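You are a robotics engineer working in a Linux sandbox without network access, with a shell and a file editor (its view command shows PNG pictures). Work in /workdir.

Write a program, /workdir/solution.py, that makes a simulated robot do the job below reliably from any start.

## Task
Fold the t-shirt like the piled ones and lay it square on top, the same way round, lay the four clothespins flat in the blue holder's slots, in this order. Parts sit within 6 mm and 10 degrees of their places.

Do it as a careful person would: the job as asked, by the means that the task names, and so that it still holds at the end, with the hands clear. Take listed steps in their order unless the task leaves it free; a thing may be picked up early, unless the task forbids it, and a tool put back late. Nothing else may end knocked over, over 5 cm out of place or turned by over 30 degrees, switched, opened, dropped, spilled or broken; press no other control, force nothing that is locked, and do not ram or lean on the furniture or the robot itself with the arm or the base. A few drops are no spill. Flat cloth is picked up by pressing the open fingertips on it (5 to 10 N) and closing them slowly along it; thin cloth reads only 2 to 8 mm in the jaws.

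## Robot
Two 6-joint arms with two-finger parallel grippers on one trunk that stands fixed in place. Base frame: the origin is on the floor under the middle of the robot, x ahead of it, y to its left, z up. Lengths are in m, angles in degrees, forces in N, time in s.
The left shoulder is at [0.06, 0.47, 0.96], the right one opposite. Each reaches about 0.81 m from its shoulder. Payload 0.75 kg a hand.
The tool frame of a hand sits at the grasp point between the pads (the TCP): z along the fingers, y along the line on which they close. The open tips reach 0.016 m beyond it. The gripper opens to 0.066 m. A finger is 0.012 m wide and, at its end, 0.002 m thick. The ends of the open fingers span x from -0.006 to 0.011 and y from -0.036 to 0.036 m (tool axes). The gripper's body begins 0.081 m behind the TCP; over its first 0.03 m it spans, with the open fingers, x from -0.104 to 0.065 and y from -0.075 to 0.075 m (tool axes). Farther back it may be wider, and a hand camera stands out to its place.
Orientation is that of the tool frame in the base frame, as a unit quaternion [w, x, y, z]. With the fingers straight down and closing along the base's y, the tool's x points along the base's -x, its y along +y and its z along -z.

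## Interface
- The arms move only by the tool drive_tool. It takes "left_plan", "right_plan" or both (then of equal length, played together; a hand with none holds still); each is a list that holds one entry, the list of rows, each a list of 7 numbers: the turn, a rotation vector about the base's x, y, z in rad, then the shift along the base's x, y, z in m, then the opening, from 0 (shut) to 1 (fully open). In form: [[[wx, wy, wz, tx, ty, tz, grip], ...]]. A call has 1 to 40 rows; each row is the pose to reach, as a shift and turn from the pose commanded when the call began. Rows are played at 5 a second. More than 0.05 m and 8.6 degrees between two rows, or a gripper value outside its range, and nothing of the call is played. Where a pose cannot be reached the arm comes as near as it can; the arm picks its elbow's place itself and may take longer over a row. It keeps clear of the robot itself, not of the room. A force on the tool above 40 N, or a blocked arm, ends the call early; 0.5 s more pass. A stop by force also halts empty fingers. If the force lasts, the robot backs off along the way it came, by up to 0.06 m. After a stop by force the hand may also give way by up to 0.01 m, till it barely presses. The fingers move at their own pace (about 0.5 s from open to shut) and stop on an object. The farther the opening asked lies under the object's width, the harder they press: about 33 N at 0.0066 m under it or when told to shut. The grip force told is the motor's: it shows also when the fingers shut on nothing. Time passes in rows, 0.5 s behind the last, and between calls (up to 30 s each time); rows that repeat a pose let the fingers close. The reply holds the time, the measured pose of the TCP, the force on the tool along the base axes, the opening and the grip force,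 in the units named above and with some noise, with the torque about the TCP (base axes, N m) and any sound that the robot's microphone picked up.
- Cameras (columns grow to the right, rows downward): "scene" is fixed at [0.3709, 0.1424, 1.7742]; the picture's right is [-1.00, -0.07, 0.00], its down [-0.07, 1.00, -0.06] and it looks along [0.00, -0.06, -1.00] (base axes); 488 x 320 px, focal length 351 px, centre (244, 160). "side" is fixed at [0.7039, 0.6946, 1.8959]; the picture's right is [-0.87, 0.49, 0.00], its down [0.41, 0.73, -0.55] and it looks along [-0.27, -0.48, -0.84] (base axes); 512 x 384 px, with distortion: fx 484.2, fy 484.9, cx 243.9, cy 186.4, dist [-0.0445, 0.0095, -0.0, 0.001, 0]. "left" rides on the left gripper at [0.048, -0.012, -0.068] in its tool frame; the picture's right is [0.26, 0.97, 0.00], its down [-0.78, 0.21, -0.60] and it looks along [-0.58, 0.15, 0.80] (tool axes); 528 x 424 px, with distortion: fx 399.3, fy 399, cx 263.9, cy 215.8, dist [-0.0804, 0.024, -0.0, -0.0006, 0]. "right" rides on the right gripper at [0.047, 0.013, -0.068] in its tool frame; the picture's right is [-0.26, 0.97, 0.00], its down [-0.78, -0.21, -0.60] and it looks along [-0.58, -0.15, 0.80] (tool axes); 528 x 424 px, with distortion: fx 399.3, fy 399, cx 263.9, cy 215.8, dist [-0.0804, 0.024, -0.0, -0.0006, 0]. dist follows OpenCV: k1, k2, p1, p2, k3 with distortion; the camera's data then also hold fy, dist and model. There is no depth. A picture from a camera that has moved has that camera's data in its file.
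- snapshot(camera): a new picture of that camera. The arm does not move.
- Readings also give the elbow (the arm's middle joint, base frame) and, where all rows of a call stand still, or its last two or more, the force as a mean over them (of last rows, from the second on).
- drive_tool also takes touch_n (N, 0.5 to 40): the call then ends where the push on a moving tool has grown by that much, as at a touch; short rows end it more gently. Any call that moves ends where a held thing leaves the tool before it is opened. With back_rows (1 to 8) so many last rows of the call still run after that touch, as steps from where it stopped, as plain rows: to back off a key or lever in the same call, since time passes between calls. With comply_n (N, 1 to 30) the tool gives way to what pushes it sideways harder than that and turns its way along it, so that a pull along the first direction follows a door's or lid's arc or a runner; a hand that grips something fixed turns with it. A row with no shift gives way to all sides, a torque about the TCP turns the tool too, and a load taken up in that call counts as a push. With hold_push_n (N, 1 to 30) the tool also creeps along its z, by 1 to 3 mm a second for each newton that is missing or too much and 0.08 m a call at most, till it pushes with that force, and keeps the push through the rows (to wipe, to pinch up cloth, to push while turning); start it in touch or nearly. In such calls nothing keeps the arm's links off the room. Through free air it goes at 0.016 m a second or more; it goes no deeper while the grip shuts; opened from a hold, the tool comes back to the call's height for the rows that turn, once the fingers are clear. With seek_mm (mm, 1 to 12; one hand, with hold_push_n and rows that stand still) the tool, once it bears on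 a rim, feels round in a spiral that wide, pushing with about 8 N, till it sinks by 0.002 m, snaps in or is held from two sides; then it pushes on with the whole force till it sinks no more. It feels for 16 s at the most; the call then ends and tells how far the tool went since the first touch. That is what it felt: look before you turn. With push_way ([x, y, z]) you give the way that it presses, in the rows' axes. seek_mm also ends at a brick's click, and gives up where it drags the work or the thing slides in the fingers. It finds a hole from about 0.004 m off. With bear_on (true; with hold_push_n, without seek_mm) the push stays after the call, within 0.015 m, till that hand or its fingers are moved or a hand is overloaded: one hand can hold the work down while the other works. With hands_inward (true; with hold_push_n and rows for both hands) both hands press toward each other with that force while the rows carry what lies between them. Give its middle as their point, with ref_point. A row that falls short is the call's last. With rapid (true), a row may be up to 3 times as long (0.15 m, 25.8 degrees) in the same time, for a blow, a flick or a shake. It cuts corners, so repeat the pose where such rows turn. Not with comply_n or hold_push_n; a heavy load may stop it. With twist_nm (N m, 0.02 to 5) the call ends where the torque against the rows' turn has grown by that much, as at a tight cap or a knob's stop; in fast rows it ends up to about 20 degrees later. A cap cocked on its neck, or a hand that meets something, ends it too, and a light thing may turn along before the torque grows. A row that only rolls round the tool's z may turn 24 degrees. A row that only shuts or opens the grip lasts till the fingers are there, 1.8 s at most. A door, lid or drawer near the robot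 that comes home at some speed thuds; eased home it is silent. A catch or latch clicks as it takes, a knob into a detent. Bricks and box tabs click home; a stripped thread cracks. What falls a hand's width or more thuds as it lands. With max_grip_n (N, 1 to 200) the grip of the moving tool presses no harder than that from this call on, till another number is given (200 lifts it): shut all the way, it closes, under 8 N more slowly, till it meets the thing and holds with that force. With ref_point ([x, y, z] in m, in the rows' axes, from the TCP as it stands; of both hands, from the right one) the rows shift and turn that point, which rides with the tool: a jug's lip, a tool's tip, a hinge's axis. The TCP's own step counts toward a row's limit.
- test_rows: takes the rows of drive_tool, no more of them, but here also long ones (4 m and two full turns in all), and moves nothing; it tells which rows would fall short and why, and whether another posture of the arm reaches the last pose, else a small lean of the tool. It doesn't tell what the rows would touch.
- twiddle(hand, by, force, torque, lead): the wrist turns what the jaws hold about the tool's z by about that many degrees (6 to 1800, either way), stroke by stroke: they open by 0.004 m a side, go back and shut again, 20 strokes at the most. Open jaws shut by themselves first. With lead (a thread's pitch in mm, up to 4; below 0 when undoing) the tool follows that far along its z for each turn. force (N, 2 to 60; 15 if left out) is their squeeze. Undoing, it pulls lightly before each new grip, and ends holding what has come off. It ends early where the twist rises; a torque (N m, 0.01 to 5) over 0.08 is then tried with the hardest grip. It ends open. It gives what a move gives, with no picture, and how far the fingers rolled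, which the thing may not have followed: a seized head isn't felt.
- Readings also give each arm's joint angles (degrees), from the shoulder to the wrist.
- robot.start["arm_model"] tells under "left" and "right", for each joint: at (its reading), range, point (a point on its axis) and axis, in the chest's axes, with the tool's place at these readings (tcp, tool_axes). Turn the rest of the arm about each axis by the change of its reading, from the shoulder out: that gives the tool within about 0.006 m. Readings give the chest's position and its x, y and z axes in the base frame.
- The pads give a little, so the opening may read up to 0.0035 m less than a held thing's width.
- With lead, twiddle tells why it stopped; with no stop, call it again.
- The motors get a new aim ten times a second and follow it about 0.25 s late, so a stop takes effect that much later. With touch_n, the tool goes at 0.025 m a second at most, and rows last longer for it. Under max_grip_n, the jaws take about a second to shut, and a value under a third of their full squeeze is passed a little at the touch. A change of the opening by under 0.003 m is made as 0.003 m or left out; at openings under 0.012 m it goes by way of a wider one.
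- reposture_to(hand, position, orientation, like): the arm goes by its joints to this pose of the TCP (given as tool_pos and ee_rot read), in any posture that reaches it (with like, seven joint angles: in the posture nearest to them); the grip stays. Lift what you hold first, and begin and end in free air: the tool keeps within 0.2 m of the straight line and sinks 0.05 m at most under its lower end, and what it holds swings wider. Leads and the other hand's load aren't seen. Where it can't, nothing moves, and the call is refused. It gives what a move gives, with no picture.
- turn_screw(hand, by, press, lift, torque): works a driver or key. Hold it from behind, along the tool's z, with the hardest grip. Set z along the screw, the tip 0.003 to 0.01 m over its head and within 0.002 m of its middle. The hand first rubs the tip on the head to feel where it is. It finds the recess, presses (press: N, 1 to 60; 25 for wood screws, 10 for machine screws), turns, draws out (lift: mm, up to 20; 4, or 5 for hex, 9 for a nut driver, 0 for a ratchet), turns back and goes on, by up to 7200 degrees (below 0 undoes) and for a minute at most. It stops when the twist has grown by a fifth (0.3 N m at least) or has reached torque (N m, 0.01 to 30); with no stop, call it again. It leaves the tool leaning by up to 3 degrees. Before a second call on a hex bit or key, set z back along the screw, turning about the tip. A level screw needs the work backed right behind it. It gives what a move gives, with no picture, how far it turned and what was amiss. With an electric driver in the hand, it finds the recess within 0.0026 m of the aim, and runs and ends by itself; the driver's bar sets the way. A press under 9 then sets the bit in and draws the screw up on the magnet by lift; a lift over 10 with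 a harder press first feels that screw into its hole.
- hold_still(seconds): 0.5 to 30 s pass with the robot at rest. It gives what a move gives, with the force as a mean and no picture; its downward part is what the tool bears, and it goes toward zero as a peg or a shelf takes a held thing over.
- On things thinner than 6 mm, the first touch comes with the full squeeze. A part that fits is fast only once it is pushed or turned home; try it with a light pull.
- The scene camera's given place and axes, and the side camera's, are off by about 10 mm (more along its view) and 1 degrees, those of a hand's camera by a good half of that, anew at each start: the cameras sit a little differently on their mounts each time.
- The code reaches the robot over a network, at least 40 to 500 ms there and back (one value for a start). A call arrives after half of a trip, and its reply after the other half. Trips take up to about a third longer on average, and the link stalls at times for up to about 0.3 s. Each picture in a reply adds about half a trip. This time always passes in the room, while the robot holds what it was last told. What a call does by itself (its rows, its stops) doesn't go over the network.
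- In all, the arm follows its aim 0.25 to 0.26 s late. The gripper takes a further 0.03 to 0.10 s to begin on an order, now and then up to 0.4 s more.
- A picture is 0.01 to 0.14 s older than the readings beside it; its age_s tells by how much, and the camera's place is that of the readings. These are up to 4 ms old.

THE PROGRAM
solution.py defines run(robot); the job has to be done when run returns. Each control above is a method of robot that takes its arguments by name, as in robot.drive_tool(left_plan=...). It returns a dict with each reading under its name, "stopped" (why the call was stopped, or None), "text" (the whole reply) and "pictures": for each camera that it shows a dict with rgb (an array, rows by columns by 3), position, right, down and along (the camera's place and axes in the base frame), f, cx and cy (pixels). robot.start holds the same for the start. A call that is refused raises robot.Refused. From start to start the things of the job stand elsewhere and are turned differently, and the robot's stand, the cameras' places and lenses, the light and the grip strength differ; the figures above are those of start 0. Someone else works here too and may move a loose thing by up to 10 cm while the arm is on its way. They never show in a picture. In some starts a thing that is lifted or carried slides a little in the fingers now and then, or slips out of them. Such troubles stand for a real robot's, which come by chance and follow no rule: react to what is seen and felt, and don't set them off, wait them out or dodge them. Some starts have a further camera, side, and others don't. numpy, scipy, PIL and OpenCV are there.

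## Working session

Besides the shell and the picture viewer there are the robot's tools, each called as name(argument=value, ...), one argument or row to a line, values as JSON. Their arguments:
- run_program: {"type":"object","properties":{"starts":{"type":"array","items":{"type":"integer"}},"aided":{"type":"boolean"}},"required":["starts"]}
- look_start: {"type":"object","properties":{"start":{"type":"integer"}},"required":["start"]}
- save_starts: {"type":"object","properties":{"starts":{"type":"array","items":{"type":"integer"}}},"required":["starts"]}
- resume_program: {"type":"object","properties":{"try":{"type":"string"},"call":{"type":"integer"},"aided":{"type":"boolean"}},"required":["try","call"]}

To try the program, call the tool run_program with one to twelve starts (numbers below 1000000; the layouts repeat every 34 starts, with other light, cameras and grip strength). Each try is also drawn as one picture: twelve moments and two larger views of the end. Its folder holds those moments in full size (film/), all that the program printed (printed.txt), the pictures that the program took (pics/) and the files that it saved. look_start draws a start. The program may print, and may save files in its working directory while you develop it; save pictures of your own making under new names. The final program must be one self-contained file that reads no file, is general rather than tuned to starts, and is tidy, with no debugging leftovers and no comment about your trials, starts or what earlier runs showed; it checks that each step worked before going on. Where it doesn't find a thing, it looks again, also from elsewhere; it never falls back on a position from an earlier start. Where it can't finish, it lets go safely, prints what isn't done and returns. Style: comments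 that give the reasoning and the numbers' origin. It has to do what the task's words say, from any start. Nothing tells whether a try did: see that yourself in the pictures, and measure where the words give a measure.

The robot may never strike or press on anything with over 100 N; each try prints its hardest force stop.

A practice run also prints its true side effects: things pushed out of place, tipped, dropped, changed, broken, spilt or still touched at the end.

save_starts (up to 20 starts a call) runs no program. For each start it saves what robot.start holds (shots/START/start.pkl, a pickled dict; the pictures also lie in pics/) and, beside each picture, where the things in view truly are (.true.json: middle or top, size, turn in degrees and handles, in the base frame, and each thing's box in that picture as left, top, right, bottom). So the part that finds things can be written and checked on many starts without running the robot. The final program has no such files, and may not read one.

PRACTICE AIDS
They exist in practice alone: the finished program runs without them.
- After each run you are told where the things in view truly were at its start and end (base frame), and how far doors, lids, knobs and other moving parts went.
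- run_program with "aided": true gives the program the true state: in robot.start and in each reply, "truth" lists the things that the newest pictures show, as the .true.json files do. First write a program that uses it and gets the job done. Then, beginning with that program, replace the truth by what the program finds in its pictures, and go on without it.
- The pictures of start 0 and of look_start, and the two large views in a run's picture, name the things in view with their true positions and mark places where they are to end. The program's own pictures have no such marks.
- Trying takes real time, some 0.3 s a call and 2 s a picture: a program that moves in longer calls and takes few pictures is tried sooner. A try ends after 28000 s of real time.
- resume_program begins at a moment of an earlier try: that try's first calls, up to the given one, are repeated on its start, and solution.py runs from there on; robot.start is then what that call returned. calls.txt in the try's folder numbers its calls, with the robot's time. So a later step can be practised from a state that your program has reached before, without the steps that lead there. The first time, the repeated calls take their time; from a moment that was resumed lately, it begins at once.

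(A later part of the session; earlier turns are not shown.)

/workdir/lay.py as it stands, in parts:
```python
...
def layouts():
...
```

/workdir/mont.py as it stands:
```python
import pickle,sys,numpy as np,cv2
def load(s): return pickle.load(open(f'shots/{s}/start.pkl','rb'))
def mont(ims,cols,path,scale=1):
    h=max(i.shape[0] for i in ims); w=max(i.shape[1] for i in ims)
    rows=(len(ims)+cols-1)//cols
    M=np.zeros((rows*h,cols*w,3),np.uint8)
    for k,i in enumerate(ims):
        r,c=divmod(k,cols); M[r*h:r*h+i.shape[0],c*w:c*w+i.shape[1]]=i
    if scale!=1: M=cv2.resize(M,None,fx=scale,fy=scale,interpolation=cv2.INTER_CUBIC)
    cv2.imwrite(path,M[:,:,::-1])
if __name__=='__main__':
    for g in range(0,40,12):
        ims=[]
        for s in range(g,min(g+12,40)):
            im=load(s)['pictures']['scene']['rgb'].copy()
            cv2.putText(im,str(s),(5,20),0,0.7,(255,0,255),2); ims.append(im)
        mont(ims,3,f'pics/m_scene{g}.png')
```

```bash
cd /workdir; cat dev/f7_cloth.py; cat dev/dbg.py dev/vars.py dev/y4.py dev/z1.py
```

```text
# ---------------------------------------------------------------- handling cloth

# A kind of pinch: how wide the jaws come down, how far they tilt so that the outer finger is on the
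# table when the inner one is on the cloth, how thick that is, and how far the hand moves in as they
# shut, so that the inner finger does not drag the top layer out.
Pinch = namedtuple("Pinch", "gap tilt thickness sweep")
CUFF_PINCH = Pinch(0.028, 6, 0.003, 0.001)
HEM_PINCH = Pinch(0.032, 8, 0.008, 0.005)
BUNDLE_PINCH = Pinch(0.042, 16, 0.022, 0.014)
OUTSIDE = 0.008                        # the outer finger comes down this far off the cloth
TRIES = 4


def pressing(force):
    return {"hold_push_n": force, "push_way": [0, 0, -1]}


def holds_cloth(arm):
    return 0.001 < arm.gap < 0.016


def pinch_pose(arm, edge, inward, yaw, kind, lean):
    """The jaws across an edge. For reach they lean along it, which keeps both fingertips down."""
    spot = edge + unit(inward) * (kind.gap / 2 - OUTSIDE)
    along = arm.easy_yaw(spot, yaw)
    return arm.first_reachable([(spot, tipped(more, along) @ tool_axes(yaw, kind.tilt, inward))
                                for more in range(lean, 41)])


def hover(arm, edge, inward, yaw, kind, lean=0):
    """Come to a place from which the camera sees the edge just ahead of the fingertips."""
    spot, R = pinch_pose(arm, edge, inward, yaw, kind, lean)
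    arm.rise(0.07)
    arm.travel(spot - R[:, 2] * 0.1 + UP * 0.02, R, kind.gap / FULL_GAP)
    arm.move([(spot - R[:, 2] * 0.07, R)])


def pinch(arm, edge, inward, yaw, kind, lean=0):
    """From the hover, pinch up the cloth's edge near a point. True if it is held."""
    seen = arm.look().cloth_edge(edge, inward, max(kind.thickness / 2, RIM))
    spot, R = pinch_pose(arm, edge if seen is None else seen, inward, yaw, kind, lean)
    arm.lower(spot, R, [kind.thickness + 0.03, kind.thickness + 0.012, kind.thickness / 3 + 0.006])
    shutting = [[0, 0, 0, *unit(inward) * kind.sweep * share, arm.grip * (1 - share)]
                for share in (0, 0, 0, 0.2, 0.4, 0.6, 0.8, 1, 1)]
    if not arm.send(shutting, **pressing(6)) or arm.gap > 0.01:
        arm.set_gap(0)
    return holds_cloth(arm)


def carry(arms, stations, pace=0.7):
    """Take held cloth through stations, each a list of the arms' poses. False if it slipped out."""
    for _ in range(4):
        move(dict(zip(arms, zip(*stations))), pace=pace)
        if not all(map(holds_cloth, arms)):
            return False
        if all(np.linalg.norm(arm.tip - tip) < 0.02 for arm, (tip, _) in zip(arms, stations[-1])):
            break
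        # The call ended early with the cloth still in hand: go on from the nearest station.
        at = np.argmin([np.linalg.norm(poses[0][0] - arms[0].tip) for poses in stations])
        stations = stations[min(at + 1, len(stations) - 1):]
    return True


def let_go(ways, gap):
    """Open the jaws with the lower finger staying put, then draw each hand out along its way and up."""
    move({arm: [(arm.tip + UP * abs(arm.axes[2, 1]) * (gap - arm.gap) / 2, arm.axes)] for arm in ways}, gap / FULL_GAP)
    for arm in ways:
        if arm.gap < gap - 0.005:
            arm.set_gap(gap)
    move({arm: [arm.reaching(arm.tip + way * out + UP * up, arm.axes) for out, up in ((1, 0.009), (1.5, 0.07))]
          for arm, way in ways.items()}, pace=0.5)


def flip_over(arm, end, R_end):
    """Take the held edge over in a low arc to lie upside down at `end`. A high arc would drag the lower layer."""
    start, R = arm.tip, arm.axes
    height = apart(start, end) / 4
    return carry([arm], [[arm.reaching(start + (end - start) * (1 - np.cos(a)) / 2 + UP * height * np.sin(a),
                                       blend(R, R_end, a / np.pi))] for a in np.linspace(0, np.pi, 13)[1:]], 1.0)


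def slide(arm, stations, thickness, push=4):
    """Press the open fingertips on the cloth at the first frame and take it through the others.

    The fingers grip the cloth better than the table does, so a light push is enough.
    """
    lean = next((lean for lean in range(41)
                 if all(arm.spare(at.origin, tool_axes(at.yaw, lean)) > 0.02 for at in stations)), 40)
    first, R = stations[0], tool_axes(stations[0].yaw, lean)
    arm.rise(0.1)
    arm.travel(first(0, 0, 0.1), R, 1.0)
    arm.lower(first.origin, R, [thickness + 0.03, thickness])
    arm.send([[0] * 6 + [1]] * 6, **pressing(push))
    offset, way = arm.tip - first.origin, []
    for a, b in zip(stations, stations[1:]):
        steps = int(max(apart(a.origin, b.origin) / 0.024, abs(b.yaw - a.yaw) / 6)) + 1
        way += [(a.origin + (b.origin - a.origin) * share + offset, tool_axes(a.yaw + (b.yaw - a.yaw) * share, lean))
                for share in np.linspace(0, 1, steps + 1)[1:]]
    arm.move(way, **pressing(push))
    arm.rise(0.08)


# ---------------------------------------------------------------- folding the shirt

CREASE = 0.093                         # the side creases lie half the pile's width from the middle line
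NAPE = np.array([0.434, 0.0])
CUFF, CUFF_YAW = np.array([0.296, 0.2325]), 32     # the middle of the left cuff's edge, and that edge's heading
HALF_FOLDED = np.array([*SHIRT[SHIRT[:, 1] < CREASE], (0.424, CREASE), (0.0, CREASE)])
STRIP = mirrored([(0.0, 0.088), (0.424, 0.096), (0.438, 0.067), (0.449, 0.054), (0.436, 0.026), (0.434, 0.0)])
HEM_LIFT, HEM_ADVANCE = 0.255, 0.21
SKEW = 15
GRIP_U = 0.06                          # the finished shirt is held this far ahead of its middle, at the shoulders


class Folding:
    """The shirt lies face down with its collar far; the piled ones lie face up with their collars far.

    So its sides and then its hem are folded onto its back, the bundle is turned round on the table, and
    two hands flip it end over end onto the pile. Only the left arm reaches the flat shirt and only the
    right one the pile's far end, so the cloth is slid to where the next step can reach it.
    """

    def __init__(self, left, right, shirt, pile, holder):
        self.left, self.right, self.shirt, self.pile, self.holder = left, right, shirt, pile, holder
        self.hands = [left, right]
        # The table ends 0.04 m before the hem, and the trunk keeps the hands beyond x = 0.26.
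        self.near = max(0.31, min(shirt(0, v)[0] for v in (-0.166, 0.166)))
        self.strip_place = Frame(self.near, max(0.155, max(pile(u, v)[1] for u, v in PILE) + CREASE + 0.02), 0)
        # Turned a little to the left, the bundle leaves the left wrist room to roll through the flip.
        self.flip_place = self.strip_place.shifted(0.12, 0, 180 + 12)

    def view(self, spot, distance, yaw, lean=-15):
        self.left.rise(0.1)
        return self.left.view(spot, distance, yaw, lean).without(self.pile, PILE, PILE_TOP)

    def measure(self, frame, polygon, height, spots, **how):
        """Fit an outline near a frame to views of some spots in it."""
        pictures = [self.view(frame(*spot), 0.38, frame.yaw % 180 - 180 * (frame.yaw % 180 > 90) - 10) for spot in spots]
        middle = (polygon.min(0) + polygon.max(0)) / 2
        fitted = fit_outline(pictures, "cloth", frame.shifted(*middle), polygon - middle, [height], gate=0.08, **how)
        return fitted, pictures

    def fold_side(self, shirt, side):
        """Fold a sleeve (side 1: the left one, -1: the right) onto the back; the shirt's side follows it."""
        left, cuff = self.left, CUFF * [1, side]
        for _ in range(TRIES):
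            picture = self.view(shirt(*cuff), 0.22, shirt.yaw + side * CUFF_YAW, 0)
            seen = fit_outline([picture], "cloth", shirt.shifted(*cuff), SHIRT - cuff, [RIM], gate=0.04, reach=0.085)
            grip = seen.origin, seen.yaw + side * (CUFF_YAW - 90), seen.yaw + side * CUFF_YAW, CUFF_PINCH
            hover(left, *grip)
            if pinch(left, *grip):
                break
            left.set_gap(CUFF_PINCH.gap)
        else:
            raise Unfinished("a cuff could not be pinched")
        # The cuff's mirror image in the crease, but 0.04 m nearer the collar: that pulls the hem's corner over too.
        end = shirt(cuff[0] + V["du"], side * (2 * CREASE - CUFF[1] + 0.02), 0.022 - 0.004 * side)
        self.lay_over(end, shirt.yaw + side * (90 - CUFF_YAW), side)
        self.tuck_side(shirt, side)

    def lay_over(self, end, pointing, side):
        """Flip the held edge over and let it go, the fingers pointing along the cloth that trails from them."""
        flip_over(self.left, end, tool_axes(pointing - side * 90, 45, pointing))
        let_go({self.left: unit(pointing) * -0.025}, 0.015)

    def tuck_side(self, shirt, side):
        """Fold in the hem's corner if it has stayed outside the crease."""
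        for _ in range(TRIES):
            picture = self.view(shirt(0.07, side * 0.09), 0.36, shirt.yaw)
            rim = shirt.local(picture.on_plane(picture.rim("cloth"), TABLE + 0.006)) * [1, side]
            rim = rim[(abs(rim[:, 0] - 0.05) < 0.1) & (rim[:, 1] > CREASE + 0.02) & (rim[:, 1] < 0.22)]
            if len(rim) < 20:
                return
            u, v = rim[rim[:, 1].argmax()]
            grip = shirt(u + 0.008, side * (v - 0.004)), shirt.yaw - side * 90, shirt.yaw, CUFF_PINCH
            hover(self.left, *grip)
            if pinch(self.left, *grip):
                # The flap lies taut when the corner is at its mirror image in the crease.
                self.lay_over(shirt(0.012, side * (2 * CREASE - SHIRT[-1, 1] + 0.005), 0.02), shirt.yaw + side * 90, side)
            else:
                self.left.set_gap(CUFF_PINCH.gap)

    def bring_in_right_cuff(self, shirt):
        """Slide the half-folded shirt left till its right cuff is in reach and clear of the pile."""
        def awkward(frame):
            cuff = frame(CUFF[0], -CUFF[1])
            return self.left.distance(cuff) > 0.665 or signed_distance(self.pile.local([cuff]), PILE)[0] < 0.07

        shift = next((shift for shift in np.arange(0, 0.16, 0.01) if not awkward(shirt.shifted(0, shift))), 0.16)
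        if shift > 0.015:
            slide(self.left, [shirt.shifted(0.22, 0.06 + v, -90) for v in (0, shift)], 0.012)
            shirt = shirt.shifted(0, shift)
        fitted, _ = self.measure(shirt, HALF_FOLDED, RIM, [(0.07, -0.07), (0.28, -0.1)])
        return fitted.shifted(*-(HALF_FOLDED.min(0) + HALF_FOLDED.max(0)) / 2)

    def strip_ends(self, strip):
        """Frames at the hem and at the nape of the folded strip, which may be bent."""
        whole, pictures = self.measure(strip, STRIP, 0.007, [(0.05, 0), (0.3, 0)])
        strip = whole.shifted(-STRIP[:, 0].max() / 2, 0)
        return [fit_outline(pictures, "cloth", strip.shifted(*end), STRIP - end, [0.007], gate=0.04, reach=0.17,
                            stretch=(0, stretch)) for end, stretch in ((np.zeros(2), 0.15), (NAPE, 0.05))]

    def bring_in_strip(self, strip):
        """Slide the strip to where both hands reach its hem. Returns the frames of its ends."""
        for _ in range(TRIES):
            slide(self.left, [at.shifted(V["press_u"], 0, -90) for at in (strip, self.strip_place)], 0.012, 6)
            hem, nape = self.strip_ends(self.strip_place)
            if self.right.distance(hem(0, -0.07)) < 0.71 and apart(hem.origin, self.strip_place.origin) < 0.06:
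                break
            strip = frame_at(hem.origin, heading_of(nape.origin - hem.origin))
        return hem, nape

    def take_hold(self, grips):
        """Pinch with both hands. `grips` gives each arm's arguments for a pinch."""
        for arm, grip in grips.items():
            hover(arm, *grip)
        for arm, grip in grips.items():
            for _ in range(TRIES):
                if pinch(arm, *grip):
                    break
                arm.set_gap(grip[3].gap)
                hover(arm, *grip)
            else:
                raise Unfinished("the shirt could not be pinched with both hands")

    def fold_hem(self, hem, nape):
        """Fold the hem up to the collar. Returns about where the bundle then lies."""
        half = hem.outline[0, 1] * -1 - V["inset"]
        self.take_hold({arm: (hem(0, side * half), hem.yaw, hem.yaw - side * 90, HEM_PINCH, 35)
                        for arm, side in zip(self.hands, (1, -1))})
        held = frame_at((self.left.tip + self.right.tip) / 2, hem.yaw)
        half = apart(self.left.tip, self.right.tip) / 2 + V["pull"]
        # Lifting the hem draws the collar in by as much, which brings it within the right arm's reach.
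        top = nape.shifted(-NAPE[0], 0)
        while top.origin[0] > max(0.29, self.near - 0.07) and self.right.distance(top(HEM_ADVANCE, -half)) > 0.72:
            top = top.shifted(-0.005, 0)
        self.carry_hem(held, top, half)
        let_go({arm: top.u * V["sweep"] for arm in self.hands}, 0.025)
        self.right.park()
        return top.shifted(HEM_ADVANCE - 0.055, 0)

    def carry_hem(self, held, top, half):
        def poses(frame, u, height):
            return [arm.reaching(frame(u, side * half, height), tool_axes(frame.yaw - side * 90, 35))
                    for arm, side in zip(self.hands, (1, -1))]

        shares = np.linspace(0, 1, 13)[1:]
        rise = [poses(between(held, top, share), 0, 0.012 + (HEM_LIFT - 0.012) * share) for share in shares]
        ramp = [poses(top, HEM_ADVANCE * share, 0.03 + (HEM_LIFT - 0.03) * (1 - share ** V["power"])) for share in shares]
        ok = carry(self.hands, rise)
        mark(self, "top", top)
        if not ok or not carry(self.hands, ramp):
            raise Unfinished("the hem slipped out of the fingers")
        mark(self, "down", top)

    def measure_bundle(self, bundle):
        spots = [(-0.04 * np.sign(np.cos(np.radians(bundle.yaw))), 0)]
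        return self.measure(bundle, PILE, 0.012, spots, stretch=(0.1, 0.1))

    def turn_round(self, bundle):
        """Turn the bundle on the table till its open end faces the robot. Returns its frame."""
        goal = self.flip_place
        for _ in range(TRIES):
            bundle, _ = self.measure_bundle(bundle)
            swing = wrap(goal.yaw - bundle.yaw - 90) + 90
            if abs(swing) < 12 and apart(bundle.origin, goal.origin) < 0.025:
                break
            start = frame_at(bundle.origin, -45 - swing / 2)
            swing *= 1.07                                      # the cloth slips by about this much under the fingers
            way = [start, frame_at(goal.origin, start.yaw + swing)]
            if abs(swing) > 45:        # its corners swing wide: keep them from the table's edge and from the pins
                way[1:1] = [frame_at(goal.origin + [0.02, 0.06, 0], start.yaw + swing * share) for share in (0.05, 0.95)]
            slide(self.left, way, 0.02, 8)
            bundle = goal
        self.left.park()
        return bundle

    def laying_place(self):
        """The place nearest the pile's own where both hands reach its far end, clear of the holder and the bundle."""
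        home = self.pile
        places = home.grid(0.26, 0.01).reshape(-1, 3)
        cost = np.linalg.norm(places - home.origin, axis=1)
        for arm, side in zip(self.hands, (1, -1)):
            grips = places + home(GRIP_U, side * 0.07) - home.origin
            cost += 10 * np.maximum(np.linalg.norm((grips - SHOULDER[arm.side])[:, :2], axis=1) - V["reach"], 0)
        for frame, polygon in ((self.holder, HOLDER), (self.flip_place, PILE)):
            # The places of the pile's middle at which the two would touch.
            touching = hull([frame(*a) - home(*b) + home.origin for a in polygon for b in PILE])
            cost += 10 * np.maximum(0.02 - signed_distance(places[:, :2], touching), 0)
        return frame_at(places[cost.argmin()], home.yaw)

    def move_pile(self, goal, height):
        """Slide the pile to a place by a press on its top, as near its middle as the arm reaches."""
        right = self.right
        for _ in range(TRIES):
            self.pile = measure_pile(right, self.pile)
            if apart(goal.origin, self.pile.origin) < 0.02:
                return
            yaw = right.away((self.pile.origin + goal.origin) / 2)
            beyond = max(right.distance(goal.origin), right.distance(self.pile.origin), 0.71) - 0.71
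            slide(right, [frame_at(at.origin, yaw).shifted(-beyond, 0) for at in (self.pile, goal)], height, V["pile_push"])
            self.pile = frame_at(goal.origin, self.pile.yaw)

    def corner_pose(self, arm, frame, u, half, height, roll, lean):
        """A hand on a side of the bundle, rolled to follow a flip of `roll` degrees away from the robot."""
        side = -MIRROR[arm.side]
        return arm.reaching(frame(u, side * half, height),
                            tool_axes(frame.yaw + 180 + side * max(roll, SKEW), lean, frame.yaw - side * 65))

    def lay_on_pile(self, bundle):
        """Take the bundle by its shoulders, hang it, and lay it face up on the pile."""
        self.right.park()
        bundle, pictures = self.measure_bundle(bundle)
        length = np.ptp(bundle.outline[:, 0])
        nape = fit_outline(pictures, "cloth", bundle.shifted(bundle.outline[:, 0].max() - 0.015, 0), STRIP - NAPE,
                           [0.006], reach=0.12, stretch=(0, 0.05))
        shoulders = nape.shifted(-V["back"], 0, 180)
        kind = Pinch(*V["kind"])
        self.take_hold({arm: (shoulders(0, side * 0.096), shoulders.yaw - side * (90 - SKEW),
                              shoulders.yaw + 180 + side * SKEW, kind) for arm, side in zip(self.hands, (1, -1))})
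        held = frame_at((self.left.tip + self.right.tip) / 2, shoulders.yaw)
        half = apart(self.left.tip, self.right.tip) / 2 + V["spread"]
        behind = -nape.local(held.origin)[0] + 0.015           # from the collar's points to the grips
        self.carry_bundle(held, half, length - behind, length / 2 - behind)

    def carry_bundle(self, held, half, drop, end):
        def poses(*how):
            return [self.corner_pose(arm, *how) for arm in self.hands]

        shares = np.linspace(0, 1, 13)[1:]
        hung, touch = held.shifted(0.06, 0), self.pile.shifted(end - drop - V["short"], 0)
        stations = [poses(held, 0.06 * share, half, 0.025 + 0.235 * share, 90 * share, 22 + 16 * share)
                    for share in shares]
        stations += [poses(between(hung, touch, share), 0, half, 0.26, 90, 38) for share in shares[2::3]]
        ok = carry(self.hands, stations)
        mark(self, "hung", self.pile)
        low = PILE_TOP + V["low"]
        stations = [poses(touch, (drop + V["short"]) * share, half, low + (PILE_TOP + drop - low) * (1 - share ** V["lay"]),
                          90 + 90 * share ** 1.5, 38 + 7 * share) for share in [0, *shares]]
        if not ok or not carry(self.hands, stations):
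            raise Unfinished("the shirt slipped out of the fingers")
        mark(self, "laid", self.pile)
        let_go({arm: self.pile.v * side * V["out"] for arm, side in zip(self.hands, (1, -1))}, 0.035)
        self.left.park()

    def work_areas(self):
        """Convex polygons that the cloth and the pile will sweep."""
        strip = [self.strip_place(u, v) for u in (-0.06, 0.46) for v in (-0.125, 0.2)]
        bundle = [self.flip_place(u, v) for u in (-0.12, 0.12) for v in (-0.11, 0.11)]
        way = [frame(u, v) for frame in (self.laying_place(), self.pile) for u in (-0.135, 0.11) for v in (-0.1, 0.1)]
        return [hull(strip), hull(bundle), hull(way)]
import pickle, time, traceback
LOG = open('log.txt', 'w')
np.set_printoptions(suppress=True, linewidth=170, precision=4, legacy='1.25')
def log(*a): print(*a, file=LOG, flush=True)
TRUTH = [None]; COUNT = [0]; JOINTS = []
def thing(name):
    return [t for t in TRUTH[0] or [] if t['name'] == name]
def true_frame(truth):
    sh = [t for t in truth if t['name'] == 'orange t-shirt'][0]
    oc = np.array(sh['own_corners']); o = (oc[0] + oc[1]) / 2
    return Frame(o[0], o[1], heading_of(np.array(sh['neck']) - o))
def err(a, b, per=360):
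    return None if a is None or b is None else (*(b.local(a.origin) * 1000).round(1).tolist(), round(float(wrap(a.yaw - b.yaw, per)), 1))
def tf(t): return Frame(*t['centre'][:2], t['yaw'])
def report(S, tag):
    sh = thing('orange t-shirt')
    if not sh: return
    sh = sh[0]
    log('>>', tag, [tuple(int(round(1000 * x)) for x in [*S.local(np.array(p)), p[2] - TABLE]) for p in sh['own_corners'] + [sh['neck']]], sh['lies_open'], round((sh['top_z'] - TABLE) * 1000))
def keep(p, tag, at=None):
    pic = dict(rgb=p.rgb, f=p.K[0, 0], fy=p.K[1, 1], cx=p.K[0, 2], cy=p.K[1, 2], dist=p.dist, position=p.place, right=p.axes[:, 0], down=p.axes[:, 1], along=p.axes[:, 2])
    pickle.dump(dict(pic=pic, truth=TRUTH[0], at=at, extra={k: v for k, v in vars(p).items() if k not in ('rgb', 'kinds', 'pins')}), open(f'{tag}.pkl', 'wb'))
    return p
def fixed(robot, cam, tag):
    if cam not in robot.start['pictures']: cam = 'scene'
    r = robot.snapshot(camera=cam); TRUTH[0] = r.get('truth'); return keep(Picture(r['pictures'][cam]), tag)
def show(arm, tag, S=None):
    r = arm.reading; tip = arm.tip
    if S is not None: tip = np.r_[S.local(tip), tip[2] - TABLE]
    log(f"{tag} t={r['clock']} {arm.side[0]} tip={(tip*1000).round(1)} z={arm.axes[:,2].round(2)} q={np.degrees(arm.joints).round()} F={arm.force} gap={arm.gap} {(r.get('stopped') or '')[:70]}")
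STAGE = ['s']
def stage(name): STAGE[0] = name; COUNT[0] = 0; log('==', name)
_look = Arm.look
def look(self):
    p = _look(self); TRUTH[0] = self.reading.get('truth'); tag = f'{STAGE[0]}{COUNT[0]}'; COUNT[0] += 1
    log('  pic', tag, self.side); return keep(p, tag, p.on_plane([[264, 130]], TABLE)[0])
Arm.look = look
_move = move
def move(ways, *a, **k):
    before = {arm: (arm.joints, arm.slack.copy(), arm.tip) for arm in ways}
    ok = _move(ways, *a, **k)
    for arm, way in ways.items():
        miss = np.linalg.norm(arm.tip - way[-1][0]); text = arm.reading['text'].split('\n')
        goal = inverse(arm.side, *way[-1], arm.joints + arm.offsets) - arm.offsets
        JOINTS.append(dict(side=arm.side, q0=before[arm][0], s0=before[arm][1], goal=goal, q=arm.joints, s=arm.slack.copy(), n=len(way), opt=k, ok=ok, d=way[-1][0] - before[arm][2], miss=arm.tip - way[-1][0], F=arm.force))
        if miss > 0.02 or not ok: log('   SHORT', arm.side, round(miss, 3), way[-1][0].round(3), (arm.reading['stopped'] or '')[:90], [l[:5] + l[55:170] for l in text if 'short' in l][:1])
    return ok
def guarded(job):
    def run(robot):
        try: job(robot)
        except Exception as e: log(traceback.format_exc()); print('ERR', repr(e)[:200])
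        pickle.dump(JOINTS, open('joints.pkl', 'wb'))
    return run
V = dict(du=0.043, pull=0.002, sweep=0.022, power=1.4, press_u=0.215, inset=0.015, reach=0.74, pile_push=7, back=0.035, kind=(0.054, 19, 0.022, 0.018), spread=0.003, short=0.02, low=0.03, lay=1.4, out=0.03)
V.update(grip=15)
VARIANTS = {2: dict(pile_push=10), 7: dict(kind=(0.046, 17, 0.022, 0.015)), 9: dict(back=0.045), 4: dict(inset=0.02, pile_push=5), 8: dict(lay=1.1), 30: dict(kind=(0.06, 20, 0.022, 0.02)), 24: dict(spread=0.008), 18: dict(out=0.02, low=0.024), 25: dict(lay=1.9, pile_push=12), 14: dict(short=0.0)}
MAP = []
def mark(job, tag, F):
    robot = job.right.robot
    if tag == 'holder':
        HT = thing('blue holder')
        if HT: HT = tf(HT[0]); log('holder', err(F, HT, 180), [(err(tf(t), HT.shifted(0, 0, 90), 180), t['centre'][2]) for t in thing('clothespin') if apart(t['centre'], HT.origin) < 0.08])
        return
    fixed(robot, 'side', tag); report(F, tag)
    if not thing('orange t-shirt'): fixed(robot, 'scene', tag + 's'); report(F, tag)
    show(job.left, tag, F); show(job.right, tag, F)
_pinch = pinch
def pinch(arm, edge, inward, *a):
    ok = _pinch(arm, edge, inward, *a); show(arm, f'pinch {ok}', frame_at(edge, inward)); return ok
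_edge = Picture.cloth_edge
def cloth_edge(self, near, inward, h):
    e = _edge(self, near, inward, h); log('  edge', None if e is None else round(1000 * frame_at(near, inward).local(e)[0], 1)); return e
Picture.cloth_edge = cloth_edge
_fit = fit_outline
def fit_outline(ps, kind, frame, polygon, *a, **k):
    f = _fit(ps, kind, frame, polygon, *a, **k); log('  fit', kind, err(f, frame), (np.ptp(f.outline, axis=0) * 1000).round(), round(f.support, 2), f.origin[:2].round(3), round(f.yaw, 1)); return f
_pick = Pins.pick
def pick(self, pin, *a):
    m = _pick(self, pin, *a); log('pick', pin.origin[:2].round(3), m if m is None else (m * 1000).round(1), self.right.gap); return m
Pins.pick = pick
def true_pile():
    t = thing('folded orange t-shirt'); return tf(max(t, key=lambda t: t['centre'][2])).shifted(0, 0, 90) if t else None
@guarded
def run(robot):
    V.update(VARIANTS.get(start_id(robot), {})); log(V)
    rd = dict(robot.start); L, R = Arm(robot, 'left', rd), Arm(robot, 'right', rd); T = true_frame(robot.start['truth'])
    stage('C'); S = survey_shirt(robot, L, R); log('shirt', err(S, T), np.degrees(L.offsets).round(1), np.degrees(R.offsets).round(1))
    stage('S'); P, H, pins = survey_table(R, S); log('pile', err(P, true_pile(), 180), P.yaw, len(pins))
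    F, K = Folding(L, R, S, P, H), Pins(R, S, H, pins)
    stage('K'); K.clear_away(F.work_areas(), P); R.park(); R.send([[0] * 6 + [1]], max_grip_n=200)
    try:
        stage('L'); F.fold_side(S, 1); report(S, 'left')
        stage('D'); S1 = F.bring_in_right_cuff(S); report(S1, 'drag')
        stage('R'); F.fold_side(S1, -1); report(S1, 'right')
        stage('H'); B = F.fold_hem(*F.bring_in_strip(S1))
        stage('T'); B = F.turn_round(B)
        stage('M'); G = F.laying_place(); F.move_pile(G, PILE_TOP); log('pile', err(F.pile, G), err(F.pile, true_pile(), 180))
        stage('Y'); F.lay_on_pile(B)
        stage('E'); F.move_pile(P, PILE_TOP + 0.02)
        report(F.pile, 'end'); log('pile', err(true_pile(), P, 180))
    except Unfinished as e:
        log('UNFINISHED', e); print(e)
        for a in (L, R): a.set_gap(0.04); a.park()
V.update(grip=15)
def rel(job):
    R = job.right; t = thing('clothespin')
    if not t: return None
    t = min(t, key=lambda t: np.linalg.norm(np.array(t['centre']) - R.tip)); F = frame_at(R.tip, heading_of(-R.axes[:, 0]))
    return (np.r_[F.local(np.array(t['centre'])), t['centre'][2] - R.tip[2]] * 1000).round(1).tolist(), round(wrap(t['yaw'] - F.yaw, 180), 1), t['tilt'], R.gap, round((R.tip[2] - TABLE) * 1000, 1)
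def mark(job, tag, F):
    if tag == 'holder':
        F, empty, astray = F; HT = thing('blue holder')
        if HT: HT = tf(HT[0]); log('holder', err(F, HT, 180), len(empty), [err(p, HT.shifted(0, 0, 90), 180) for p in astray], 'true', [(*err(tf(t), HT.shifted(0, 0, 90), 180), round((t['centre'][2] - TABLE) * 1000), t['tilt']) for t in thing('clothespin') if apart(t['centre'], HT.origin) < 0.08])
        return
    if tag in ('lift', 'hover'): job.right.look(); log(tag, rel(job))
    else: log(tag, (np.r_[frame_at(F.origin, heading_of(-job.right.axes[:, 0])).local(job.right.tip), job.right.tip[2] - TABLE] * 1000).round(1), job.right.gap)
_pick = Pins.pick
def pick(self, pin, *a):
    m = _pick(self, pin, *a); log('pick', pin.origin[:2].round(3), m and (round(m[0] * 1000, 1), round(m[1])), self.right.gap); return m
Pins.pick = pick
@guarded
def run(robot):
    rd = dict(robot.start); L, R = Arm(robot, 'left', rd), Arm(robot, 'right', rd); T = true_frame(robot.start['truth'])
    stage('C'); S = survey_shirt(robot, L, R); log('shirt', err(S, T), np.degrees(L.offsets).round(1), np.degrees(R.offsets).round(1))
    stage('S'); P, H, pins = survey_table(R, S); log('pins', len(pins))
    F, K = Folding(L, R, S, P, H), Pins(R, S, P, H, pins)
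    stage('K'); K.clear_away(F.work_areas())
    stage('P'); K.fill_holder(); R.park()
```

```bash
cd /workdir; cat runs/025_start9/log.txt | grep -v "  pic" | cut -c1-260 | head -70; echo; grep -h -E "^(lift|hover)" runs/025_start{4,49,57}/log.txt | cut -c1-120; cat off.py | head -70
```

```text
== C
shirt (-0.2, -0.0, -0.1) [-0.7 -0.2  0.6  2.1  0.3 -3.4] [-0.1 -0.7  0.4  0.8  1.3  0.2]
== S
pins 4
== K
grip [-1.9 -2.9  6.9] 0.0137
lift ([-0.3, -1.3, 1.6], -0.1, 1, 0.0137, 45.4)
pick [0.27  0.028] (1.9, 0) 0.0137
hover ([0.6, 0.9, 1.6], -0.2, 1, 0.0137, 24.4)
down [-1.8  0.1  9.6] 0.0137
grip [-1.4  2.   6.2] 0.0137
lift ([1.3, -1.0, 2.3], 0.1, 1, 0.0137, 47.7)
pick [ 0.33  -0.106] (1.3, 0) 0.0137
hover ([1.7, -0.2, 1.6], -0.2, 1, 0.0137, 24.4)
down [-2.1 -0.1  9.5] 0.0137
== P
holder (-1.7, 0.3, 0.3) 4 [] true []
grip [ 9.1  7.9 14.5] 0.0
lift ([13.5, -45.5, -32.4], 9.9, 0, 0.0, 40.4)
pick [ 0.254 -0.104] None 0.03
holder (-2.0, 0.1, 0.4) 4 [] true []
   SHORT right 0.02 [ 0.221 -0.167  0.762]  ["rightan: row 1 (row 1: the arm would meet the robot's body; short by 0.021 m and 0.0 degrees)"]
   SHORT right 0.029 [ 0.221 -0.167  0.753]  ["rightan: row 1 (row 1: the arm would meet the robot's body; short by 0.029 m and 0.0 degrees)"]
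   SHORT right 0.034 [ 0.221 -0.167  0.748]  ["rightan: row 1 (row 1: the arm would meet the robot's body; short by 0.034 m and 0.0 degrees)"]
grip [-1.3 -0.2 41.4] 0.0
lift ([4.1, 1.3, -41.4], 0.4, 0, 0.0, 49.4)
pick [ 0.223 -0.166] None 0.03
holder (-0.4, 0.4, 0.1) 4 [] true []
   SHORT right 0.02 [ 0.222 -0.166  0.762]  ["rightan: row 1 (row 1: the arm would meet the robot's body; short by 0.021 m and 2.0 degrees)"]
   SHORT right 0.029 [ 0.222 -0.166  0.753]  ["rightan: row 1 (row 1: the arm would meet the robot's body; short by 0.029 m and 1.0 degrees)"]
   SHORT right 0.034 [ 0.222 -0.166  0.748]  ["rightan: row 1 (row 1: the arm would meet the robot's body; short by 0.035 m and 1.0 degrees)"]
grip [-2.4 -0.1 42. ] 0.0
lift ([4.3, 1.6, -42.6], 0.6, 0, 0.0, 50.6)
pick [ 0.222 -0.167] None 0.03
holder (-2.5, -1.2, 0.3) 4 [] true []
   SHORT right 0.023 [ 0.222 -0.166  0.762]  ["rightan: row 1 (row 1: the arm would meet the robot's body; short by 0.024 m and 0.0 degrees)"]
   SHORT right 0.032 [ 0.222 -0.166  0.753]  ["rightan: row 1 (row 1: the arm would meet the robot's body; short by 0.032 m and 0.0 degrees)"]
   SHORT right 0.037 [ 0.222 -0.166  0.748]  ["rightan: row 1 (row 1: the arm would meet the robot's body; short by 0.019 m and 0.0 degrees)"]
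grip [-0.9 -0.5 44.5] 0.0
lift ([3.4, 2.1, -42.7], 0.4, 0, 0.0, 50.7)
pick [ 0.223 -0.165] None 0.03
holder (-1.2, 0.2, 0.4) 4 [] true []
   SHORT right 0.021 [ 0.222 -0.166  0.762]  ["rightan: row 1 (row 1: the arm would meet the robot's body; short by 0.021 m and 1.0 degrees)"]
   SHORT right 0.03 [ 0.222 -0.166  0.753]  ["rightan: row 1 (row 1: the arm would meet the robot's body; short by 0.03 m and 1.0 degrees)"]
   SHORT right 0.035 [ 0.222 -0.166  0.748]  ["rightan: row 1 (row 1: the arm would meet the robot's body; short by 0.035 m and 1.0 degrees)"]
grip [-1.7  1.5 42.2] 0.0
lift ([4.1, 0.3, -42.0], 0.4, 0, 0.0, 50.0)
pick [ 0.222 -0.166] None 0.03
holder (-2.0, -0.6, 0.1) 4 [] true []
   SHORT right 0.021 [ 0.222 -0.167  0.762]  ["rightan: row 1 (row 1: the arm would meet the robot's body; short by 0.022 m and 1.0 degrees)"]
   SHORT right 0.03 [ 0.222 -0.167  0.753]  ["rightan: row 1 (row 1: the arm would meet the robot's body; short by 0.03 m and 1.0 degrees)"]
   SHORT right 0.035 [ 0.222 -0.167  0.748]  ["rightan: row 1 (row 1: the arm would meet the robot's body; short by 0.035 m and 1.0 degrees)"]
grip [-1.7  0.1 42.2] 0.0
lift ([4.4, 1.4, -42.2], 0.4, 0, 0.0, 50.2)
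pick [ 0.223 -0.165] None 0.03
holder (-1.0, 0.0, 0.4) 4 [] true []
   SHORT right 0.029 [ 0.222 -0.167  0.753]  ["rightan: row 1 (row 1: the arm would meet the robot's body; short by 0.029 m and 0.0 degrees)"]
   SHORT right 0.034 [ 0.222 -0.167  0.748]  ["rightan: row 1 (row 1: the arm would meet the robot's body; short by 0.034 m and 0.0 degrees)"]
grip [-3.  -0.4 40.4] 0.0
lift ([3.5, 1.7, -43.3], 0.5, 0, 0.0, 51.3)
pick [ 0.222 -0.166] None 0.03
holder (-1.5, -0.0, 0.3) 4 [] true []
   SHORT right 0.024 [ 0.221 -0.167  0.762]  ["rightan: row 1 (row 1: the arm would meet the robot's body; short by 0.024 m and 0.0 degrees)"]
   SHORT right 0.033 [ 0.221 -0.167  0.753]  ["rightan: row 1 (row 1: the arm would meet the robot's body; short by 0.034 m and 0.0 degrees)"]
   SHORT right 0.038 [ 0.221 -0.167  0.748]  ["rightan: row 1 (row 1: the arm would meet the robot's body; short by 0.019 m and 0.0 degrees)"]
grip [-2.1 -0.3 45.5] 0.0
lift ([4.6, 1.7, -37.5], 0.2, 0, 0.0, 45.5)
pick [ 0.222 -0.166] None 0.03
holder (-2.0, -0.2, 0.0) 4 [] true []
   SHORT right 0.021 [ 0.221 -0.167  0.762]  ["rightan: row 1 (row 1: the arm would meet the robot's body; short by 0.021 m and 1.0 degrees)"]

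lift ([-2.0, 0.7, -0.8], -0.6, 1, 0.0138, 45.8)
hover ([-1.1, -1.6, -1.7], -0.2, 0, 0.0138, 24.7)
lift ([-0.4, 1.2, 1.1], -1.4, 0, 0.0138, 45.9)
hover ([0.4, -0.5, 0.9], -0.8, 0, 0.0138, 25.1)
lift ([3.4, 1.2, 0.5], 0.6, 1, 0.0135, 44.5)
hover ([3.0, -1.0, 0.6], 0.6, 0, 0.0135, 23.4)
lift ([-3.6, -1.2, -0.6], -0.5, 0, 0.0138, 48.6)
hover ([-1.8, -1.4, -0.7], -0.2, 0, 0.0138, 30.7)
lift ([0.8, -0.9, 1.3], -0.5, 0, 0.0135, 49.7)
hover ([1.2, -1.2, 0.9], -0.6, 0, 0.0135, 30.1)
lift ([-1.3, -1.3, -0.6], -0.1, 1, 0.014, 45.6)
hover ([-0.2, -0.8, -0.5], -0.0, 1, 0.0138, 30.5)
lift ([0.5, -0.3, 3.5], -0.3, 4, 0.0141, 44.5)
hover ([2.2, -0.9, 1.8], 0.6, 1, 0.0141, 24.2)
lift ([-4.4, 0.6, 0.7], -6.3, 14, 0.0137, 42.3)
hover ([-3.4, 0.7, -1.8], 0.9, 1, 0.0137, 24.8)
lift ([2.1, -1.3, 3.3], 0.4, 0, 0.0137, 47.7)
hover ([1.1, 0.2, -0.8], -0.5, 0, 0.0137, 30.8)
lift ([0.1, 0.3, 4.4], -0.2, 0, 0.0137, 47.6)
hover ([0.6, 0.7, 5.1], 0.2, 0, 0.0137, 29.9)
lift ([-2.2, 0.0, 0.1], 1.3, 1, 0.0137, 46.9)
hover ([-2.9, 0.5, -2.4], 0.6, 0, 0.0137, 30.4)
lift ([-2.0, -0.3, 1.5], 0.3, 2, 0.0137, 44.5)
hover ([-0.7, 1.0, -1.1], 0.2, 0, 0.0137, 34.1)
lift ([-0.8, -1.7, 3.8], -1.1, 1, 0.0139, 45.2)
hover ([1.3, -0.2, 4.3], -0.1, 0, 0.0139, 24.7)
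lift ([-0.3, -3.3, 3.1], 5.0, 23, 0.0137, 40.9)
hover ([-3.5, -1.1, 4.0], -1.1, 3, 0.0137, 34.0)
lift ([1.3, -0.2, 1.2], -0.4, 1, 0.0139, 46.8)
hover ([-1.6, -0.3, 1.0], 0.0, 0, 0.0136, 31.0)
lift ([-2.3, -1.2, 0.8], -0.8, 1, 0.0141, 45.2)
hover ([-1.4, -0.2, -3.3], -1.3, 7, 0.0139, 31.3)
lift ([-2.6, -1.5, 0.8], 0.6, 1, 0.0137, 47.2)
hover ([-2.5, -0.3, -0.0], 0.3, 0, 0.0137, 32.0)
"""offline helpers: load saved hand pictures, recalibrate"""
import pickle,sys,glob,os,time
for f in sorted(glob.glob('dev/f[1-8]*.py')): exec(open(f).read())
np.set_printoptions(suppress=True,linewidth=170,precision=1,legacy='1.25')
from mont import mont
def load(run,s,pat):
    ps=[]
    for f in sorted(glob.glob(f'runs/{run}_start{s}/{pat}.pkl')):
        D=pickle.load(open(f,'rb')); p=Picture(D['pic']); vars(p).update({k:v for k,v in D['extra'].items() if k in('side','joints','gap','given_mount')}); p.tag=os.path.basename(f)[:-4]; p.truth=D['truth'] or []; ps.append(p)
    return ps
def tf(t): return Frame(*t['centre'][:2],t['yaw'])
def err(a,b,per=360): return None if a is None or b is None else (*(b.local(a.origin)*1000).round().astype(int).tolist(),round(float(wrap(a.yaw-b.yaw,per)),1))
def true_frame(truth):
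    sh=[t for t in truth if t['name']=='orange t-shirt'][0]; oc=np.array(sh['own_corners']); o=(oc[0]+oc[1])/2
    return Frame(o[0],o[1],heading_of(np.array(sh['neck'])-o))
def things(p,name): return sorted([t for t in p.truth if t['name']==name],key=lambda t:-t['centre'][2])
def recal(run,s):
    ps=load(run,s,'C*'); rd={'left_finger_gap':.06,'right_finger_gap':.06}; L,R=Arm(None,'left',rd),Arm(None,'right',rd); T=true_frame(ps[0].truth)
    S,m=calibrate([L,R],ps,T.shifted(0.02,0.05,1)); return L,R,S,T,m

def placed(arms,ps):
    for p in ps:
        a=[x for x in arms if x.side==p.side][0]; p.place,p.axes=a.camera_at(p.joints); p.hidden=finger_mask(p,a.mount,p.gap)
    return ps
def masks(p):
    k=p.kinds; m=np.stack([k['wood']*255,k['table']*120+k['cloth']*135,k['holder']*255],-1).astype(np.uint8); m[p.hidden]=p.rgb[p.hidden]//2+70; return m
```

```bash
cd /workdir; cat lay.py; python3 - <<'E'
import lay, numpy as np
Ls=lay.layouts()
print(type(Ls), type(list(Ls)[0]))
E
head -c 1500 layouts.txt; ls runs/025_start9 | head -50; cat runs/025_start9/printed.txt | tail -5
```

```text
import json,glob,numpy as np
exec(open('dev/f1_geom.py').read())
def layouts():
    out={}
    for s in range(40):
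        th={}
        for f in glob.glob(f'shots/{s}/pics/*.true.json'):
            d=json.load(open(f)); d=d['things'] if isinstance(d,dict) and 'things' in d else d
            for t in d:
                if 'centre' in t: th[(t['name'],tuple(t['centre']))]=t
        o=out.setdefault(s%34,{}); o.update(th)
    res={}
    for k,th in out.items():
        T=list(th.values()); g=lambda n:[t for t in T if t['name']==n]
        sh=g('orange t-shirt')[0]; oc=np.array(sh['own_corners']); o=(oc[0]+oc[1])/2
        pl=g('folded orange t-shirt'); P=None
        if pl: p=max(pl,key=lambda t:t['centre'][2]); P=Frame(*p['centre'][:2],wrap(p['yaw']+90))
        res[k]=dict(S=Frame(o[0],o[1],heading_of(np.array(sh['neck'])-o)),P=P,pins=g('clothespin'),holder=g('blue holder'),all=T)
    return res
if __name__=='__main__':
    for k,l in sorted(layouts().items()):
        S,P=l['S'],l['P']
        if P is None: print(k,'nopile',S.origin[:2].round(2)); continue
        r=lambda s,p:np.linalg.norm((p-SHOULDER[s])[:2])
        print(f"{k:2d} hem {S.origin[0]:.2f} {S.origin[1]:.2f} {S.yaw:3.0f} pile {P.origin[0]:.2f} {P.origin[1]:5.2f} {P.yaw:3.0f} | R side u=.09/.05/0: {r('right',P(.09,-.09)):.2f} {r('right',P(.05,-.09)):.2f} {r('right',P(0,-.09)):.2f} farmid {r('right',P(.11,0)):.2f} | L far {r('left',P(.1,.07)):.2f} near {r('left',P(-.11,.07)):.2f} | pinsmaxy {max(p['centre'][1] for p in l['pins'])-S.origin[1]:.2f} n{len(l['pins'])}")
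<class 'dict'> <class 'int'>
0 ['scene', 'right', 'left', 'side'] [0.3709 0.1424 1.7742] 351.0 [0.3191, 0.1541, 1.0552] [0.3244, -0.1383, 0.9888] [0.06, 0.47, 0.0] [0.0001, 0.0, 0.9599]
     orange t-shirt [0.581, 0.391, 0.742]   [[0.353, 0.22, 0.742], [0.346, 0.553, 0.742], [0.691, 0.646, 0.743], [0.701, 0.141, 0.743]] [0.784, 0.395, 0.742]
     blue holder [0.405, -0.156, 0.746] [0.132, 0.106, 0.013] -85.0  
     clothespin [0.363, -0.016, 0.748] [0.084, 0.016, 0.016] 87.0  
     clothespin [0.309, -0.093, 0.748] [0.084, 0.016, 0.016] 89.0  
     clothespin [0.469, -0.035, 0.748] [0.084, 0.016, 0.016] 138.0  
     clothespin [0.467, 0.111, 0.748] [0.084, 0.016, 0.016] -178.0  
     folded orange t-shirt [0.677, -0.062, 0.771] [0.189, 0.229, 0.021] -59.0  
     folded orange t-shirt [0.682, -0.057, 0.75] [0.189, 0.229, 0.021] -61.0  
1 ['scene', 'right', 'left', 'side'] [0.5395 0.2255 2.0682] 439.6 [0.3334, 0.1188, 0.9881] [0.3671, -0.1993, 1.0256] [0.06, 0.47, 0.0] [0.0, 0.0001, 0.9601]
     orange t-shirt [0.561, 0.237, 0.742]   [[0.328, 0.073, 0.742], [0.331, 0.406, 0.742], [0.679, 0.488, 0.743], [0.673, -0.017, 0.743]] [0.764, 0.235, 0.742]
     blue holder [0.384, -0.305, 0.746] [0.132, 0.106, 0.013] -81.0  
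     clothespin [0.339, -0.029, 0.748] [0.084, 0.016, 0.016] 104.0  
     clothespin [0.297, -0.139, 0.748] [0.084, 0.016, 0.016] -79.0  
     clothespin [0.369, -0.146, 0.748] [0.084, 0.016, 0.016] 60.0  
     clothespin [0.422, -0.015, 0.748] [0.084, 0.016, 0.016] -81.0  
     folded orange tC0.pkl
C1.pkl
C10.pkl
C2.pkl
C3.pkl
C4.pkl
C5.pkl
C6.pkl
C7.pkl
C8.pkl
C9.pkl
K0.pkl
K1.pkl
K2.pkl
K3.pkl
K4.pkl
K5.pkl
K6.pkl
K7.pkl
P0.pkl
P1.pkl
P10.pkl
P11.pkl
P12.pkl
P13.pkl
P14.pkl
P15.pkl
P16.pkl
P17.pkl
P18.pkl
P19.pkl
P2.pkl
P20.pkl
P21.pkl
P22.pkl
P23.pkl
P24.pkl
P25.pkl
P26.pkl
P27.pkl
P28.pkl
P29.pkl
P3.pkl
P30.pkl
P31.pkl
P32.pkl
P33.pkl
P34.pkl
P35.pkl
P36.pkl
ERR Unfinished("not all clothespins lie in the holder's slots")
```

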